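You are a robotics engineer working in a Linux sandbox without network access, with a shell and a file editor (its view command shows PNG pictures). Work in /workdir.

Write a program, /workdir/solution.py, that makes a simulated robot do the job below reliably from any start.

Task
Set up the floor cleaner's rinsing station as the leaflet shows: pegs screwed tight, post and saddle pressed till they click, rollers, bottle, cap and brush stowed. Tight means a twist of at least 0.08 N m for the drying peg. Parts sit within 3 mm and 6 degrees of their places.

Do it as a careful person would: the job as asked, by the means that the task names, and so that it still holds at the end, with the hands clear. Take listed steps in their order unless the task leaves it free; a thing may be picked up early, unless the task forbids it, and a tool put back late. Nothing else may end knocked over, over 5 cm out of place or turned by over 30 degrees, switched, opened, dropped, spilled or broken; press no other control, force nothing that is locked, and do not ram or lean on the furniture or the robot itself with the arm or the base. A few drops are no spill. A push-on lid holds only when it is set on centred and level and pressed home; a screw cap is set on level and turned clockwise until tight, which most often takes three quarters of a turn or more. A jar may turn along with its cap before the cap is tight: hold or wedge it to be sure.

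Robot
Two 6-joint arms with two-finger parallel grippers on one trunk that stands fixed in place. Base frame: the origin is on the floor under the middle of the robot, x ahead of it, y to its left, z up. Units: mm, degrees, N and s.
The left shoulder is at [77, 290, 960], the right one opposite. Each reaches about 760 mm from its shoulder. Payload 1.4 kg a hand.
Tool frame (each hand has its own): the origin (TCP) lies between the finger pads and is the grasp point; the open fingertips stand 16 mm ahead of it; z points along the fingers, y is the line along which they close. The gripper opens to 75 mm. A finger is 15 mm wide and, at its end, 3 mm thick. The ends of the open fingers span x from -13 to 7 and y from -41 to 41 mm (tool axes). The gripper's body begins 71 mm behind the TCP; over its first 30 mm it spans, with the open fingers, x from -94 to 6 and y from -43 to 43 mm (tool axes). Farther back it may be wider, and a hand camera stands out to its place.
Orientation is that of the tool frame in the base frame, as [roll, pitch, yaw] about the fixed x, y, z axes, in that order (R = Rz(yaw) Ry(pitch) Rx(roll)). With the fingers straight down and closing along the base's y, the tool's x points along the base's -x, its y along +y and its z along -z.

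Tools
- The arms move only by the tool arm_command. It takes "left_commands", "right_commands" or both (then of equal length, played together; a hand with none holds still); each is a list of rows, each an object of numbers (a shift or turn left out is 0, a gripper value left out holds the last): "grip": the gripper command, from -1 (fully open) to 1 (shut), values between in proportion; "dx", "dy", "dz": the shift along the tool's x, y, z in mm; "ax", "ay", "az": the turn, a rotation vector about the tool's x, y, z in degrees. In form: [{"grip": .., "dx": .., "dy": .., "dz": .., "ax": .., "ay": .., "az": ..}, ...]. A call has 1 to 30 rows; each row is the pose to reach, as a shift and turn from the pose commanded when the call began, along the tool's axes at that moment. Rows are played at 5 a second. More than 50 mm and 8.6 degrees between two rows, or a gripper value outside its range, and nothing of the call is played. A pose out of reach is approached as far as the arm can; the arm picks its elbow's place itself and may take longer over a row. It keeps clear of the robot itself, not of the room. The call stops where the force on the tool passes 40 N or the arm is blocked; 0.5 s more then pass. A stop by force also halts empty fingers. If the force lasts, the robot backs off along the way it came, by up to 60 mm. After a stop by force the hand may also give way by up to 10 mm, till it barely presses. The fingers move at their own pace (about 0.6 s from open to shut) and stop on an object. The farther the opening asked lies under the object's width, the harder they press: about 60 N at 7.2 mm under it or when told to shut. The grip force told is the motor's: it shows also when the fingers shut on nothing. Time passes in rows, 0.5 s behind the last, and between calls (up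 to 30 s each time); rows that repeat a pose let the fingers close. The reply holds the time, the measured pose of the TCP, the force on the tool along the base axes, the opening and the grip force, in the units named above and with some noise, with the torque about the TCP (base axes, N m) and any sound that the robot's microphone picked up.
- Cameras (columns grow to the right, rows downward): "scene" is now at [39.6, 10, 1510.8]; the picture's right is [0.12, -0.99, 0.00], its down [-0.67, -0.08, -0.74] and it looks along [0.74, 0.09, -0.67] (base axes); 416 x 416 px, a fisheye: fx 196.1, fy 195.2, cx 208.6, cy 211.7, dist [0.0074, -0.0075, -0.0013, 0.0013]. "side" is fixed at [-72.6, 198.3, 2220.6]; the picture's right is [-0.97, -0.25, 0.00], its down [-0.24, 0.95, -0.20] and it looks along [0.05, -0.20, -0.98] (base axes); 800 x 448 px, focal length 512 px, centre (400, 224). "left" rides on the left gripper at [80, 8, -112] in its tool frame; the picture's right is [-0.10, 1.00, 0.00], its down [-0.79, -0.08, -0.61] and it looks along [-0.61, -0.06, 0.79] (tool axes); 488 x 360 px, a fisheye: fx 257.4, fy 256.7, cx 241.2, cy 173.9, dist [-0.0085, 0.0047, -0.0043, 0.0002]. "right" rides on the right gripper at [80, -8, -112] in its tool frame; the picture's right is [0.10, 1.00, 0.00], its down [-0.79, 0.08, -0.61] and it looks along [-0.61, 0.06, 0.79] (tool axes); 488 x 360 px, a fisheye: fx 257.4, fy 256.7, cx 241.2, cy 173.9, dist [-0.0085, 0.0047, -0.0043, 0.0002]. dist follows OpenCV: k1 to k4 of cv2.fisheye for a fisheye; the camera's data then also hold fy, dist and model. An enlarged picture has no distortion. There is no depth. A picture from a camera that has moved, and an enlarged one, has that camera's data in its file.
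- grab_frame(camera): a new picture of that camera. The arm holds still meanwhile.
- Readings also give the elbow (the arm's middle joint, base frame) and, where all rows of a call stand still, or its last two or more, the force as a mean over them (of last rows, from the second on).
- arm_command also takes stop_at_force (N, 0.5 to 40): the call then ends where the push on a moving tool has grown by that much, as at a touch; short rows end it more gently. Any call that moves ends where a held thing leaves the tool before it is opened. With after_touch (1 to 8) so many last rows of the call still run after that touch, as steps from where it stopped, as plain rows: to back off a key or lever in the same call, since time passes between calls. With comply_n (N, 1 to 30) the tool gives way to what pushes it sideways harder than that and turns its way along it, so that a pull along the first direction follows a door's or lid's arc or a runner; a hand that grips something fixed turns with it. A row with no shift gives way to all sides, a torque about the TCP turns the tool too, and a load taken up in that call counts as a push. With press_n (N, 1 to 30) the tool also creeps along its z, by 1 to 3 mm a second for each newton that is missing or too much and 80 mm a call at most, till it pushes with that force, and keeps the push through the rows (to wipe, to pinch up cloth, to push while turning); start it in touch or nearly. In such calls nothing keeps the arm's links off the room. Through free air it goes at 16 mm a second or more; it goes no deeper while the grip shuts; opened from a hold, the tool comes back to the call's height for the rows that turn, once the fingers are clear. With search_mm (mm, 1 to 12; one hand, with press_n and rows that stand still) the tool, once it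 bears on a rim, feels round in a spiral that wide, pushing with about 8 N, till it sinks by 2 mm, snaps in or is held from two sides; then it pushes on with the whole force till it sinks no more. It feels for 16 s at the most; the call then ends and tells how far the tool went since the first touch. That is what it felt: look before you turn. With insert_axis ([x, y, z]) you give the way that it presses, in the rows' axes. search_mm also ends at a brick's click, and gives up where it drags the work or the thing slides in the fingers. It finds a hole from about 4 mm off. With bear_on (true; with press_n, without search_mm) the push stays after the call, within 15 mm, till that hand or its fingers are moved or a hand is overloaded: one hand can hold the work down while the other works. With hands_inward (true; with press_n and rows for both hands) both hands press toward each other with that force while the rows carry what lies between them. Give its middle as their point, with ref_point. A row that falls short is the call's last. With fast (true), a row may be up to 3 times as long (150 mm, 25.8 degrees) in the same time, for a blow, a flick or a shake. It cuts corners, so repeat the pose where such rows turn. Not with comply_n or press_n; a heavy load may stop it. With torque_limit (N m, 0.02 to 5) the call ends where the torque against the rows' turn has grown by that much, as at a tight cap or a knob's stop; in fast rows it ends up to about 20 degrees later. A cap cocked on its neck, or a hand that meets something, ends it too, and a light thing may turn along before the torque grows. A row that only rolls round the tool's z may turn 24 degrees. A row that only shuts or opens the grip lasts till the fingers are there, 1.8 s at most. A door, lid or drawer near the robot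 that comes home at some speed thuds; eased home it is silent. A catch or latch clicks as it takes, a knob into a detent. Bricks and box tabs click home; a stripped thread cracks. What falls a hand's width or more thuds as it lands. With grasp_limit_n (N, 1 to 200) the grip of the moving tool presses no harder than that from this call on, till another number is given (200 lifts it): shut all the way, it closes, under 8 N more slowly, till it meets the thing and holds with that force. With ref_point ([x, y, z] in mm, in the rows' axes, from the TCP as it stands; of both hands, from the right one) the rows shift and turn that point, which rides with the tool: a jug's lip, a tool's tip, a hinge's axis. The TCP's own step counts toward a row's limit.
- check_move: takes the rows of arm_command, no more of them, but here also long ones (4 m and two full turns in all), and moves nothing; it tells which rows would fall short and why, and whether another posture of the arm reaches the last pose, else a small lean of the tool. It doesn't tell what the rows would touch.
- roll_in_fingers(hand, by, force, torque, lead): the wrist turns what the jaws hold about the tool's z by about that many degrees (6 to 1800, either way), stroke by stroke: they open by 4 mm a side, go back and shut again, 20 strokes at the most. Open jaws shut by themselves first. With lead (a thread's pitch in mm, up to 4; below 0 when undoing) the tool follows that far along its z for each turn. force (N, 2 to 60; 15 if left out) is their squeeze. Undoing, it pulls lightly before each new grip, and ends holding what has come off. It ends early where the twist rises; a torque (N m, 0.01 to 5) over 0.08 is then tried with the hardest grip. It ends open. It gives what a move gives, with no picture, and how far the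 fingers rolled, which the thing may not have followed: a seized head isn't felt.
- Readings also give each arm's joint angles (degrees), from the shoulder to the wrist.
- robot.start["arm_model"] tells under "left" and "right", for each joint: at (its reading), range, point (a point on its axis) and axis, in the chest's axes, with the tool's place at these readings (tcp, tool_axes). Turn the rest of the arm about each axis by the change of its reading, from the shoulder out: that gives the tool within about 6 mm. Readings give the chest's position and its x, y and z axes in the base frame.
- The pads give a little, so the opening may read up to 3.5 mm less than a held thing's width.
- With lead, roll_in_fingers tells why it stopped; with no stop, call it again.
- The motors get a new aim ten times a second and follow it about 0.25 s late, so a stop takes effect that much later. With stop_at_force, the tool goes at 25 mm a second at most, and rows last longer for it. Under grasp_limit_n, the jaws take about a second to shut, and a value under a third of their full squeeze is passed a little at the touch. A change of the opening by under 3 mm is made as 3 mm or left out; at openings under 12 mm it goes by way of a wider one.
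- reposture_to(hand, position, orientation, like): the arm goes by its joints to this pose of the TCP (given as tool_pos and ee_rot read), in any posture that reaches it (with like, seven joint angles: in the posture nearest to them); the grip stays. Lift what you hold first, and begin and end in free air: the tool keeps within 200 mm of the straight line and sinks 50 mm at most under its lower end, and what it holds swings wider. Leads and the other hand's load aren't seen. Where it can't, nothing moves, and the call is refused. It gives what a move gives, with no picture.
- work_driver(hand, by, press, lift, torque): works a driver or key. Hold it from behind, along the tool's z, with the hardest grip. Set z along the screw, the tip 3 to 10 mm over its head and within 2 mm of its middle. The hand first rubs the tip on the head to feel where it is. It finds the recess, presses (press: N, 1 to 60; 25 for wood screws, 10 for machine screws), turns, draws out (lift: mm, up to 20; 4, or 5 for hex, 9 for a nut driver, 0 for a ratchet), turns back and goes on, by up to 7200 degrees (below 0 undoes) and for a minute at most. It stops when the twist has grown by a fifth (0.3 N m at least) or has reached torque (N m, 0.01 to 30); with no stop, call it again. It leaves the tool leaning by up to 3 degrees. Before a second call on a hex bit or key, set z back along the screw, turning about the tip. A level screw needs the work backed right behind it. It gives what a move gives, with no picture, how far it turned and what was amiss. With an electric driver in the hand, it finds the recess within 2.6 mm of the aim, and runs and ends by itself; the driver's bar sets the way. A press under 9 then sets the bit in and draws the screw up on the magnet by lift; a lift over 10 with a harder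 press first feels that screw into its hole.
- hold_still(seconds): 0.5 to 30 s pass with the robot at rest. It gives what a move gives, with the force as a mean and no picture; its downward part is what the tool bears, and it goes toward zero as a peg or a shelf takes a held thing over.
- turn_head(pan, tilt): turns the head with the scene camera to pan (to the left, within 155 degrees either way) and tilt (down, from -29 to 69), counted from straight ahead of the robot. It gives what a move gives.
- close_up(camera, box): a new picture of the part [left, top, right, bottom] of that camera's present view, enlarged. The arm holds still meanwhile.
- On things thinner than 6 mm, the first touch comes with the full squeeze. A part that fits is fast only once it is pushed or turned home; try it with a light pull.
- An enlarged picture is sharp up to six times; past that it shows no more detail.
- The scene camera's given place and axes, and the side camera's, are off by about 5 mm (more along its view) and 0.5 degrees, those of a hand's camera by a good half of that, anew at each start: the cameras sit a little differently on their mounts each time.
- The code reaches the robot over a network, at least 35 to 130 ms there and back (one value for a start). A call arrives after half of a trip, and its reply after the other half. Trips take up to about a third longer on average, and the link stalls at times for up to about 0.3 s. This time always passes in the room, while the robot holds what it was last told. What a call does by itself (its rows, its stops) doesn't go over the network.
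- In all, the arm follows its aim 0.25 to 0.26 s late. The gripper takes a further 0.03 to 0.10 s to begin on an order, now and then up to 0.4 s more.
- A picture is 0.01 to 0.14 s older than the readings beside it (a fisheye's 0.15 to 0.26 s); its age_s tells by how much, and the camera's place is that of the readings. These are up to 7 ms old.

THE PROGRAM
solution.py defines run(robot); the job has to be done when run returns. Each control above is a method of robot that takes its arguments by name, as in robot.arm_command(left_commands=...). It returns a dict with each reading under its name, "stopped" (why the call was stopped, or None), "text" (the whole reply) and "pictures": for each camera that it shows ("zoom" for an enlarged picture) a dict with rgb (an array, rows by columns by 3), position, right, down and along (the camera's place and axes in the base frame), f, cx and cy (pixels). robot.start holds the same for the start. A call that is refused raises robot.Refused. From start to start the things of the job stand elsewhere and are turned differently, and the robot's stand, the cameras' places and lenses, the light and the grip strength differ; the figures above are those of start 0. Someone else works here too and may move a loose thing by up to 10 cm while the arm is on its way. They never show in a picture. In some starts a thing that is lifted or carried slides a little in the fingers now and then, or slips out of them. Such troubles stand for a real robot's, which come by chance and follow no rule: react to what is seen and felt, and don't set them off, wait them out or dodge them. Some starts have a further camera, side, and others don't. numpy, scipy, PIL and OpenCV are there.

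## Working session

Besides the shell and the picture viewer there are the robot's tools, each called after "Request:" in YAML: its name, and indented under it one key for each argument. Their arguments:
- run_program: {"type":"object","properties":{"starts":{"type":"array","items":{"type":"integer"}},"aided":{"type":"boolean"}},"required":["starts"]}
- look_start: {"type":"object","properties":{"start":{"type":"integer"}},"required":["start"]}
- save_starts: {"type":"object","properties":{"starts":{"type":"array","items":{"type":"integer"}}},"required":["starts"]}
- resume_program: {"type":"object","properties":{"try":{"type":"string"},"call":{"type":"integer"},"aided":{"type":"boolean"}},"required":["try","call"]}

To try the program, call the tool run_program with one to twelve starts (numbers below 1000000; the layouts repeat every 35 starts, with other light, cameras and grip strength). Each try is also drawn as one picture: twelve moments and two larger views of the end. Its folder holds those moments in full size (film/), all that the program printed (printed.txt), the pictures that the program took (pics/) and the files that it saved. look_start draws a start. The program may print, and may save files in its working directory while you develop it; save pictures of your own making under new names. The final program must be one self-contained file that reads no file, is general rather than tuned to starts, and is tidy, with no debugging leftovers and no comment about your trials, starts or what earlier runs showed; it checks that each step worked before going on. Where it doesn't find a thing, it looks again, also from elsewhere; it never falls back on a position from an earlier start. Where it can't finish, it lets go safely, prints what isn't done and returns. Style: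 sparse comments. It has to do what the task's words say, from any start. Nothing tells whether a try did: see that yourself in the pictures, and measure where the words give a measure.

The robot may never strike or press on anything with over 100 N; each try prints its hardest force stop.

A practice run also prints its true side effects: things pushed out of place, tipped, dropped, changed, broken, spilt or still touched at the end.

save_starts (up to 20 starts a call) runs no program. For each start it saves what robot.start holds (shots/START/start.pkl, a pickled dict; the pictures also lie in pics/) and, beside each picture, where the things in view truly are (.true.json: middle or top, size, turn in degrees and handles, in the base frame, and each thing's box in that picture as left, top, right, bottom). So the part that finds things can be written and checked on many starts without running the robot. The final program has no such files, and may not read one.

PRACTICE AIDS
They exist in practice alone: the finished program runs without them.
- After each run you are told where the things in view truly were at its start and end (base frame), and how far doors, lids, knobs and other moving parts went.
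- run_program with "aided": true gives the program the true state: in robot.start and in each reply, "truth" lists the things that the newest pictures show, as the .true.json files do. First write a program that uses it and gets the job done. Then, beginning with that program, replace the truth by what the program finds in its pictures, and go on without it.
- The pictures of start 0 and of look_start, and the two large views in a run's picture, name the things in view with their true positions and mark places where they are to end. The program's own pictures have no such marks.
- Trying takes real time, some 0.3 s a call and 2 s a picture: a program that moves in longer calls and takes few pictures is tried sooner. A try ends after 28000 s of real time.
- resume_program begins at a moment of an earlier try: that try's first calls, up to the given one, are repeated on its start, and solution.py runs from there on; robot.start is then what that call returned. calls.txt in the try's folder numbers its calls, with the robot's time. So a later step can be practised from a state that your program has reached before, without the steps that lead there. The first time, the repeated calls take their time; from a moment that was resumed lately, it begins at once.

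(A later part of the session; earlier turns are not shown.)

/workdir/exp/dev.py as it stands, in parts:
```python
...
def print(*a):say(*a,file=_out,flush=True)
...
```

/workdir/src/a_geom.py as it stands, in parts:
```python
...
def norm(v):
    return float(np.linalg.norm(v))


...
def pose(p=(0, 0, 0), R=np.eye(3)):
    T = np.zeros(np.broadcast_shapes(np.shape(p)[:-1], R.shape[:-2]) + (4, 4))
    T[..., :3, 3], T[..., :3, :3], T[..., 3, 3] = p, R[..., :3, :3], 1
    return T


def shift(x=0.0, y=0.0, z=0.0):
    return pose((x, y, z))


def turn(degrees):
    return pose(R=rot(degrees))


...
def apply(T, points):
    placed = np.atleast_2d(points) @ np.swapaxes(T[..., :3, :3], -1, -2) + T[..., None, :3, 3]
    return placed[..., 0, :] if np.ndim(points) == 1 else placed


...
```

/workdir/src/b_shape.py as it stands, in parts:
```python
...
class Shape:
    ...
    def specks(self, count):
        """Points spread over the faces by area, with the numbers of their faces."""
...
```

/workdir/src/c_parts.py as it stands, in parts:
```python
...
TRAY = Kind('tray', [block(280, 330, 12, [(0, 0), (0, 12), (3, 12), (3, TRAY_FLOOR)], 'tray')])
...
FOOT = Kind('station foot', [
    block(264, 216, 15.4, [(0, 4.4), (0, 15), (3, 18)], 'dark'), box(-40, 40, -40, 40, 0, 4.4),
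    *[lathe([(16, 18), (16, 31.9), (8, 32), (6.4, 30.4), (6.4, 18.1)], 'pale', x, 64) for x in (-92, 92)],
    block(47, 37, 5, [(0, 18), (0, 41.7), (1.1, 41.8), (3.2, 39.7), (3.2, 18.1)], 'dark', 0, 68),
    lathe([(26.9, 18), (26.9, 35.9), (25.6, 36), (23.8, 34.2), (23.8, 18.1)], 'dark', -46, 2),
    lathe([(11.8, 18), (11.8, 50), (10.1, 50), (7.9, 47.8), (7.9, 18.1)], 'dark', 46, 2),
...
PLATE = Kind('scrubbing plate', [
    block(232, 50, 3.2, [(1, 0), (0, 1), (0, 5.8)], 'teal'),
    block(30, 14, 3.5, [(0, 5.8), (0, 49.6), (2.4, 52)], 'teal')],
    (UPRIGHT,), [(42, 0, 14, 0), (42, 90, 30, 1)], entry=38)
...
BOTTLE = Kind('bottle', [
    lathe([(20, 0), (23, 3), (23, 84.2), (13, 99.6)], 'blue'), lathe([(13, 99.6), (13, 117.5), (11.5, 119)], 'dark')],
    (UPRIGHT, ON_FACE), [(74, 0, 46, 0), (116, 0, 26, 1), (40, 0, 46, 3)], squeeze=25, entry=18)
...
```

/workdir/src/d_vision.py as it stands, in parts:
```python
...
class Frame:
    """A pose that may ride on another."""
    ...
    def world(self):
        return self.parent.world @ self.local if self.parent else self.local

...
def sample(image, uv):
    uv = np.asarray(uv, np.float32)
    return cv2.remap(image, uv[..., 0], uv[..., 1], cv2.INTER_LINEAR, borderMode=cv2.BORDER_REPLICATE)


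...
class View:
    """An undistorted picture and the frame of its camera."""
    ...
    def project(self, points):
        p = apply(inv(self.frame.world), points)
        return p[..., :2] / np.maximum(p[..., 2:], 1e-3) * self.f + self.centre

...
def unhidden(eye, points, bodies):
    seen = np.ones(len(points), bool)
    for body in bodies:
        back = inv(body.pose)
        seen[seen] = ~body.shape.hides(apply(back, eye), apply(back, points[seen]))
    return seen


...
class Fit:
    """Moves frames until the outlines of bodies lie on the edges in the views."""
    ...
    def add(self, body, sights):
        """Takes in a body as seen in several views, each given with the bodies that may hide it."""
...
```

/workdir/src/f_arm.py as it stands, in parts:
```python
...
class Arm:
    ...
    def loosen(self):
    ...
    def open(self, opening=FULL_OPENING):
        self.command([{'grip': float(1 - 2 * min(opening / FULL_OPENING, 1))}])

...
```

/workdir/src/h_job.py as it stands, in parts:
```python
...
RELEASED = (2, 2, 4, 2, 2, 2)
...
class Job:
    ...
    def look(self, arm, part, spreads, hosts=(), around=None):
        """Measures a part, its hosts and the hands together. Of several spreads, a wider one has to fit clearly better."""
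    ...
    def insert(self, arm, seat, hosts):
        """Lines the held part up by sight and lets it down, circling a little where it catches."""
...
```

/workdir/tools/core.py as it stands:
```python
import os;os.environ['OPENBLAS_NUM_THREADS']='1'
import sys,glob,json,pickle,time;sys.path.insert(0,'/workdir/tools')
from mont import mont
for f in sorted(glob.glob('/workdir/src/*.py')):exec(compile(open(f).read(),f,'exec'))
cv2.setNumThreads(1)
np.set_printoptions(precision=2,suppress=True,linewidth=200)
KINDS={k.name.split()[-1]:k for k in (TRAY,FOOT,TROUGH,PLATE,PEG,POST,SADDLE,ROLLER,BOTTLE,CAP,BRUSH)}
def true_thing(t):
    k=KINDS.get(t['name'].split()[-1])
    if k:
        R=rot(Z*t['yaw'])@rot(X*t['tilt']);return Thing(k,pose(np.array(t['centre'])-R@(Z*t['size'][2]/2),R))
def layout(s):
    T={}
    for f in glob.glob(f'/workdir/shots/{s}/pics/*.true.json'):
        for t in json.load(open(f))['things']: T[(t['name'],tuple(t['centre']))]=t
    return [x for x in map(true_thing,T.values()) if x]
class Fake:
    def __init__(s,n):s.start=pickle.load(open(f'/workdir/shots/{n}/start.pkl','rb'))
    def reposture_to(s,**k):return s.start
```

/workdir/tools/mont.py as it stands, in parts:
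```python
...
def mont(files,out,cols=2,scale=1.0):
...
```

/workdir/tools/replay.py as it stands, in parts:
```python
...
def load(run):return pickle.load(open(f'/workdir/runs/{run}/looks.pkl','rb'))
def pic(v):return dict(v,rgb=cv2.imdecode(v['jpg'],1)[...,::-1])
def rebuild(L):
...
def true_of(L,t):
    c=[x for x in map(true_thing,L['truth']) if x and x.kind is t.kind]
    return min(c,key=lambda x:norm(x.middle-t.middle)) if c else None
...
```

View /workdir/v/a.png

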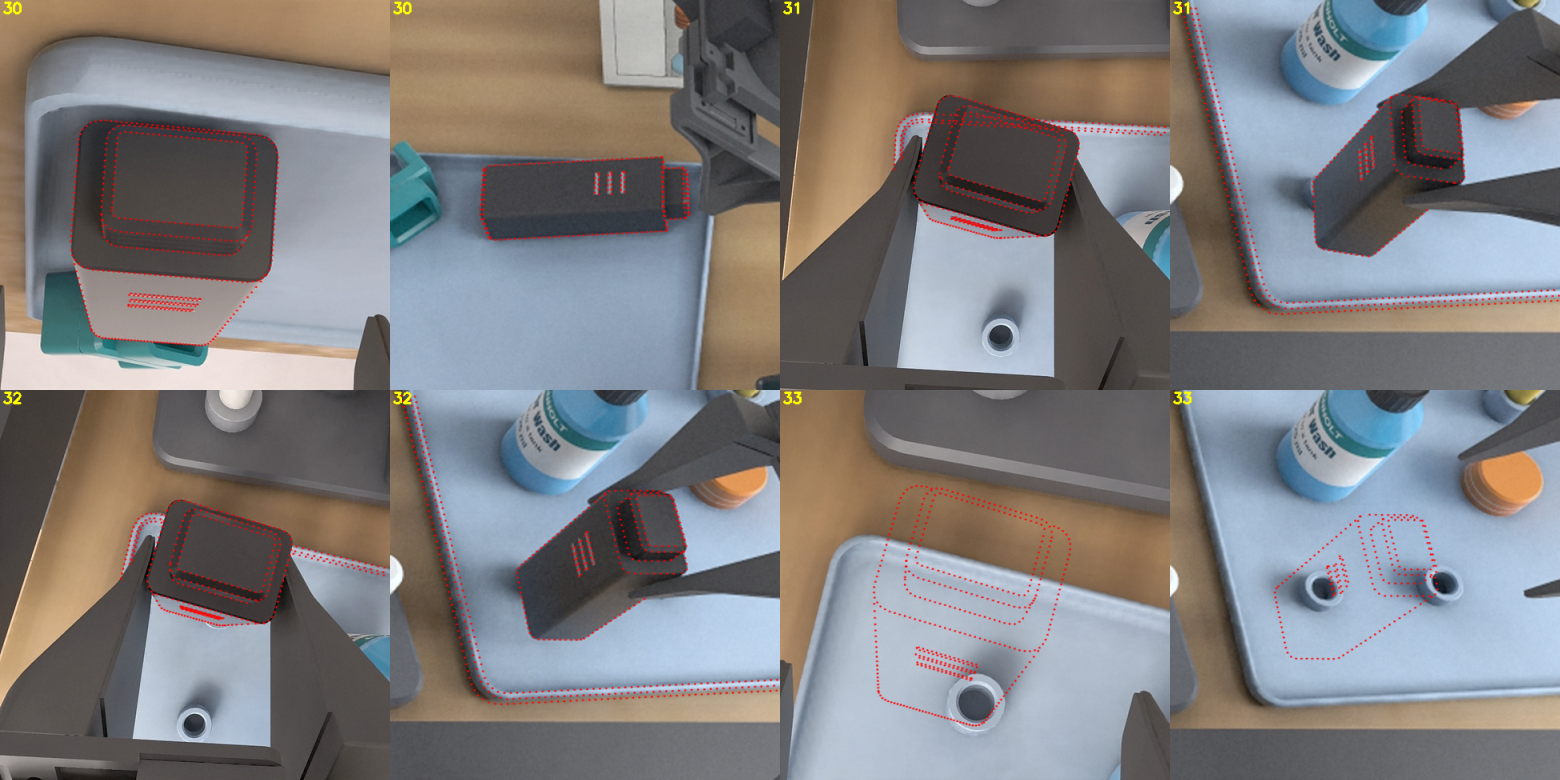

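```bash
cd /workdir; cat > /tmp/a.py <<'E'
import sys;sys.path.insert(0,'/workdir/tools')
from replay import *
for s in (35,1,2,4,5,6,7,8,9,12):
    S=pickle.load(open(f'/workdir/runs/014_start{s}/surveys.pkl','rb'))
    if s==35:print(S[0]['truth'][3])
    a=layout(s%35);b=[t for t in map(true_thing,S[0]['truth']) if t]
    for t in b:
        d=min([norm(x.middle-t.middle) for x in a if x.kind is t.kind]+[999])
        if d>3:print(s,t.kind.name,d)
for s in (2,7,8):
    LL=load(f'014_start{s}')
    for k,L in enumerate(LL):
        if L['things'][L['part']][0]=='roller' and L['spreads']==[RELEASED]:
            job,arm,part,hosts=rebuild(L);tr=true_of(L,part);b=part.middle
            job.look(arm,part,L['spreads'],hosts)
            print(s,k,'true roller',tr.middle,tr.pose[:2,2]*57,'true peg',true_of(L,hosts[1]).middle,'was',b,'fit',part.middle,'peg',hosts[1].middle)
E
python3 /tmp/a.py; python3 tools/replay.py 014_start2 53
```

```text
{'name': 'long roller', 'centre': [608.0, -124.0, 809.0], 'size': [57.0, 54.0, 139.0], 'yaw': 88.0, 'tilt': 0, 'foot_top_z': [740.0, 879.0]}
2 53 true roller [543.  69. 842.] [0. 0.] true peg [543.  69. 806.] was [542.33  70.1  842.12] fit [543.47  71.82 842.  ] peg [544.5   68.17 806.52]
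2 55 true roller [543.  69. 842.] [0. 0.] true peg [543.  69. 806.] was [542.96  68.85 841.74] fit [543.54  69.05 841.17] peg [544.03  68.46 806.52]
2 59 true roller [ 525. -114.  842.] [0. 0.] true peg [ 525. -114.  806.] was [ 524.79 -112.77  839.24] fit [ 526.02 -113.7   841.  ] peg [ 525.17 -114.    806.44]
7 46 true roller [348.  56. 842.] [0. 0.] true peg [348.  55. 806.] was [347.92  57.62 843.82] fit [347.95  56.83 841.64] peg [347.84  55.84 807.4 ]
7 50 true roller [531.  50. 842.] [0. 0.] true peg [532.  49. 806.] was [530.51  49.6  839.33] fit [529.46  52.67 841.97] peg [531.21  49.33 806.83]
7 52 true roller [531.  49. 842.] [0. 0.] true peg [532.  49. 806.] was [530.79  51.36 841.65] fit [530.89  49.81 840.83] peg [531.05  49.44 806.82]
8 51 true roller [578. 142. 842.] [0. 0.] true peg [578. 143. 806.] was [575.93 142.34 837.46] fit [576.02 144.98 842.29] peg [577.13 142.48 806.51]
8 53 true roller [578. 142. 842.] [0. 0.] true peg [578. 143. 806.] was [576.71 142.42 842.06] fit [577.17 142.1  840.71] peg [576.65 142.63 806.51]
8 59 true roller [582. -41. 842.] [0. 0.] true peg [581. -41. 806.] was [581.98 -40.76 841.12] fit [582.03 -41.29 841.05] peg [582.19 -41.35 805.83]
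53 roller True [0.62, 0.65, 0.62, 0.52] was [-0.67  1.1   0.12] now [ 0.47  2.82 -0.  ] 0.3s
```

View /workdir/v/a.png

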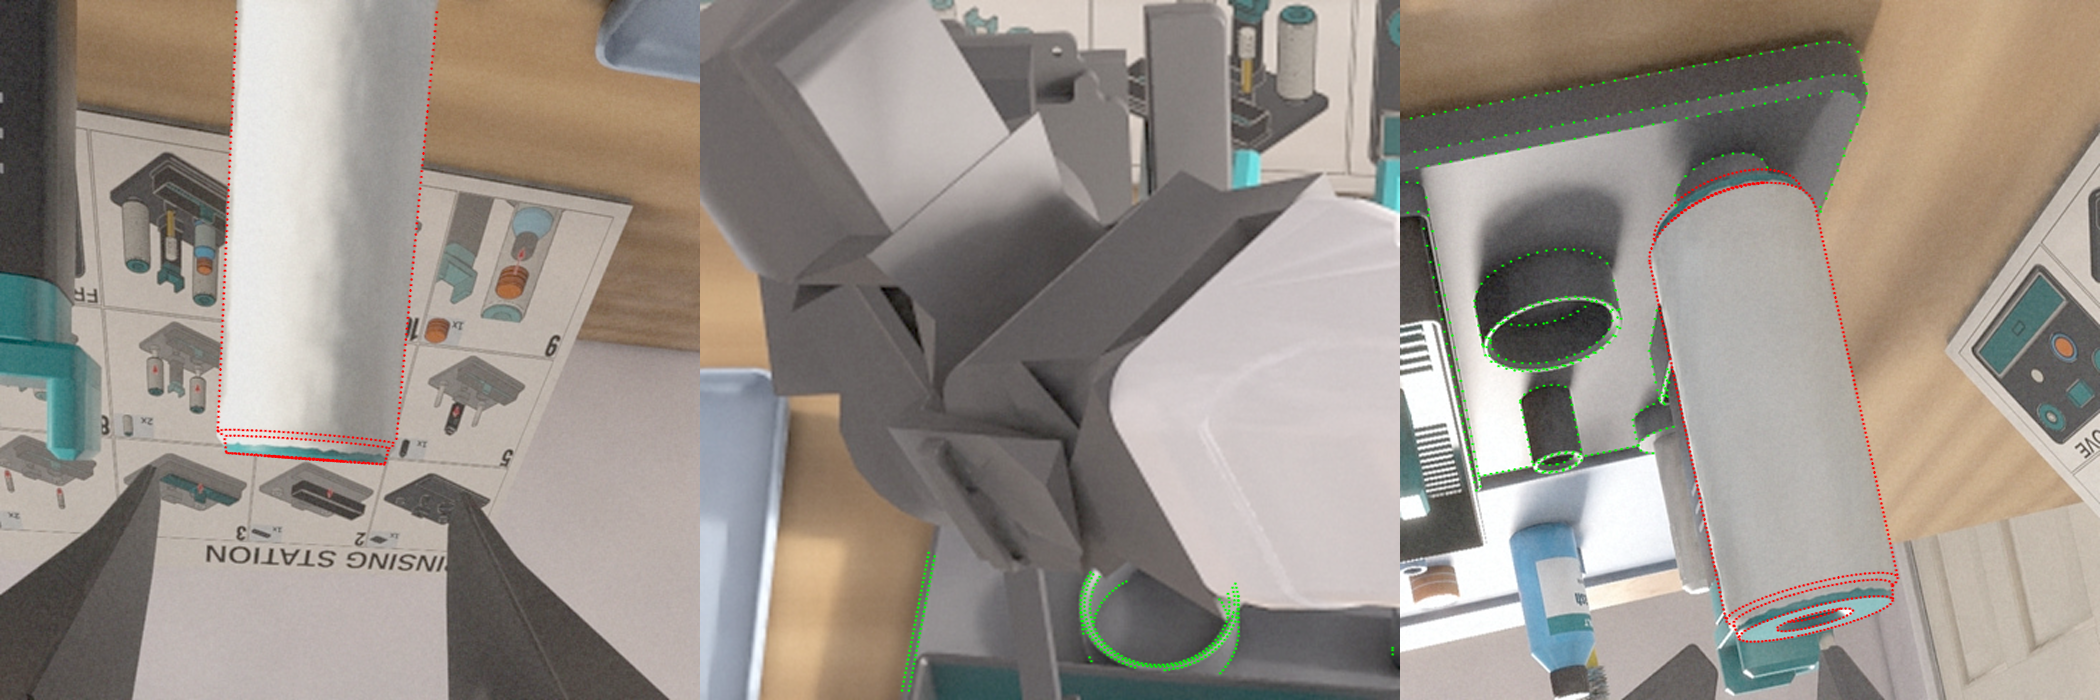

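```bash
cd /workdir; cat > tools/data.py <<'E'
from replay import *
def surveys(pat='*'):
    for f in sorted(glob.glob(f'/workdir/runs/{pat}/surveys.pkl')):
        for k,S in enumerate(pickle.load(open(f,'rb'))):yield f.split('/')[3],k,S
def things_of(S):return [t for t in map(true_thing,S['truth']) if t]
E
cat > /tmp/a.py <<'E'
import sys;sys.path.insert(0,'/workdir/tools')
from data import *
import collections
C=collections.defaultdict(list);ims=[]
for run,k,S in surveys():
    if k:continue
    v=View(pic(S),Frame(S['cam']));ts=things_of(S);eye=S['cam'][:3,3]
    hsv=cv2.cvtColor(cv2.GaussianBlur(v.rgb.astype('f4')/255,(0,0),1),cv2.COLOR_RGB2HSV);ref=np.median(hsv[...,2])
    for t in ts:
        p,f=t.shape.specks(1500);p=apply(t.pose,p);ok=(((eye-p)@t.pose[:3,:3])*t.shape.normals[f]).sum(1)>200;ok[ok]=unhidden(eye,p[ok],ts)
        c=sample(hsv,v.project(p)[None])[0]/(1,1,ref)
        for tint in set(t.shape.tints):
            m=ok&(t.shape.tints[f]==tint)
            if m.sum()>5 and tint:C[t.kind.name[-6:],tint].append(np.median(c[m],0))
    C['table','wood'].append(np.median(hsv[560:580,400:1200].reshape(-1,3),0)/(1,1,ref))
    ims.append(v.rgb[:700,200:1500,::-1]);print(run,round(ref,2),[(t['centre'],t['yaw']) for t in S['truth'] if t['name']=='leaflet'])
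for k,v in C.items():print(k,np.min(v,0),np.max(v,0))
mont(ims[:9],'/workdir/v/a.png',3,.42)
E
python3 /tmp/a.py
```

```text
014_start1 0.46 []
014_start12 0.6 []
014_start2 0.61 []
014_start35 0.55 []
014_start4 0.55 []
014_start5 0.55 []
014_start6 0.47 []
014_start7 0.68 []
014_start8 0.62 []
014_start9 0.54 []
('n foot', 'pale') [15.88  0.04  0.47] [339.9    0.15   1.05]
('n foot', 'dark') [11.83  0.05  0.48] [299.56   0.15   0.56]
('trough', np.str_('dark')) [22.5   0.07  0.16] [245.88   0.3    0.24]
(' plate', np.str_('teal')) [177.85   0.6    0.56] [187.39   0.7    0.85]
('roller', np.str_('teal')) [175.95   0.57   0.85] [187.34   0.66   1.07]
('roller', np.str_('pale')) [26.88  0.02  0.88] [205.7    0.24   1.06]
('bottle', np.str_('dark')) [196.19   0.05   0.36] [229.52   0.27   0.48]
('bottle', np.str_('blue')) [190.3    0.15   0.96] [208.22   0.61   1.23]
('ng cap', np.str_('orange')) [22.81  0.45  0.91] [28.73  0.7   1.53]
('brush', np.str_('yellow')) [47.06  0.36  0.8 ] [84.33  0.58  1.12]
('brush', np.str_('pale')) [28.01  0.03  0.93] [178.7    0.22   1.38]
('g post', 'dark') [22.    0.05  0.26] [243.97   0.15   0.34]
('saddle', np.str_('teal')) [177.92   0.59   0.58] [188.39   0.68   1.01]
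('ng peg', np.str_('pale')) [22.15  0.03  0.91] [218.67   0.16   1.41]
('tray', np.str_('tray')) [206.03   0.08   0.8 ] [224.45   0.27   1.38]
('table', 'wood') [27.61  0.08  0.49] [245.68   0.55   1.32]
```

View /workdir/v/a.png

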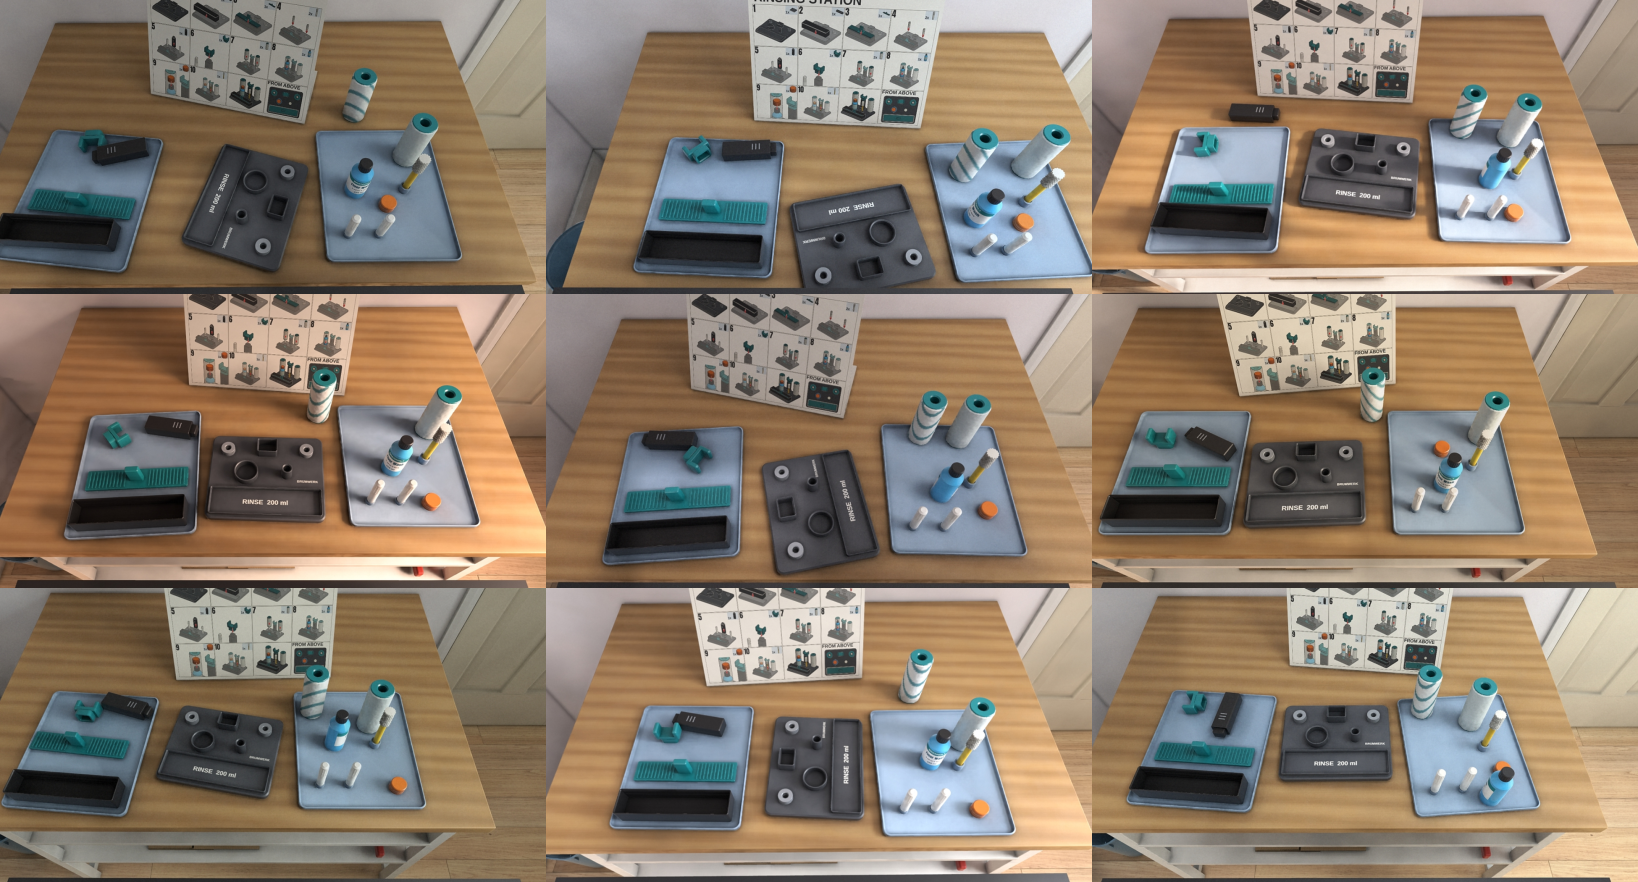

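```bash
cd /workdir; cat > /tmp/a.py <<'E'
import sys;sys.path.insert(0,'/workdir/tools')
from data import *
C=collections.defaultdict(list);ims=[];cams={}
for run,k,S in surveys():
    if k:continue
    v=View(pic(S),Frame(S['cam']));ts=things_of(S)
    fit=Fit([v.frame.loosen((4,4,6,.4,.4,.4))])
    for t in sorted(ts,key=lambda t:t.kind is not FOOT):
        if t.kind in(FOOT,TRAY,PLATE,BOTTLE):fit.add(t,[(v,ts)])
    eye=v.frame.world[:3,3];cams[run]=v
    l=np.log(cv2.GaussianBlur(v.rgb.astype('f4'),(0,0),1)+10);F=np.dstack([l[...,0]-l[...,2],l[...,1]-(l[...,0]+l[...,2])/2,l.mean(2)])
    g=np.array(list(itertools.product(range(280,640,8),range(-450,450,8),[740.])));g=g[unhidden(eye,g,ts)]
    w=sample(F,v.project(g)[None])[0];off=np.median(w,0);C['table','wood'].append(w-off);print(run,off)
    for t in ts:
        p,f=t.shape.specks(3000);p=apply(t.pose,p);ok=(((eye-p)@t.pose[:3,:3])*t.shape.normals[f]).sum(1)>np.random.rand(len(p))*900;ok[ok]=unhidden(eye,p[ok],ts)
        c=sample(F,v.project(p)[None])[0]-off
        for tint in set(t.shape.tints):
            if tint:C[t.kind.name[-6:],str(tint)].append(c[ok&(t.shape.tints[f]==tint)])
for k,v in C.items():
    v=np.vstack(v);print(k,np.median(v,0),(np.percentile(v,84,0)-np.percentile(v,16,0))/2)
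for run,c,yaw in(('014_start1',(739,80),-104),('014_start12',(689,-67),-93)):
    v=cams[run];T=shift(*c,740)@turn(Z*yaw);im=v.rgb[...,::-1].copy()
    for x in(-210,210):
        for y,z in[(-96.5+135*s,265*s) for s in np.linspace(0,1,12)]+[(96.5,0)]:cv2.circle(im,tuple(v.project(apply(T,(x,y,z))).round().astype(int)),2,(0,0,255),-1)
    ims.append(im[:340,500:1200])
mont(ims,'/workdir/v/a.png',2)
E
python3 /tmp/a.py
```

```text
014_start1 [0.55 0.05 4.65]
014_start12 [0.51 0.05 4.87]
014_start2 [0.65 0.05 4.87]
014_start35 [ 0.22 -0.01  4.89]
014_start4 [0.61 0.03 4.69]
014_start5 [0.63 0.05 4.91]
014_start6 [0.52 0.07 4.79]
014_start7 [0.5  0.03 4.94]
014_start8 [0.47 0.05 5.02]
014_start9 [0.58 0.04 4.75]
('table', 'wood') [0. 0. 0.] [0.41 0.03 0.23]
('n foot', 'pale') [-0.61 -0.05  0.05] [0.04 0.01 0.43]
('n foot', 'dark') [-0.6  -0.07 -0.48] [0.06 0.02 0.24]
('trough', 'dark') [-0.55 -0.06 -1.27] [0.11 0.02 0.42]
(' plate', 'teal') [-1.46  0.38 -0.49] [0.17 0.07 0.21]
('roller', 'pale') [-0.6  -0.02  0.13] [0.12 0.03 0.27]
('roller', 'teal') [-1.36  0.33 -0.17] [0.3  0.12 0.29]
('bottle', 'dark') [-0.59 -0.06 -0.69] [0.17 0.02 0.22]
('bottle', 'blue') [-1.19  0.09  0.03] [0.42 0.09 0.29]
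('ng cap', 'orange') [ 0.44 -0.01  0.03] [0.39 0.08 0.3 ]
('brush', 'yellow') [ 0.21  0.22 -0.15] [0.56 0.16 0.21]
('brush', 'pale') [-0.51 -0.03  0.33] [0.06 0.01 0.43]
('g post', 'dark') [-0.56 -0.06 -0.93] [0.14 0.02 0.15]
('saddle', 'teal') [-1.4   0.34 -0.43] [0.23 0.11 0.26]
('ng peg', 'pale') [-0.55 -0.04  0.32] [0.09 0.01 0.23]
('tray', 'tray') [-0.8  -0.05  0.17] [0.06 0.01 0.31]
```

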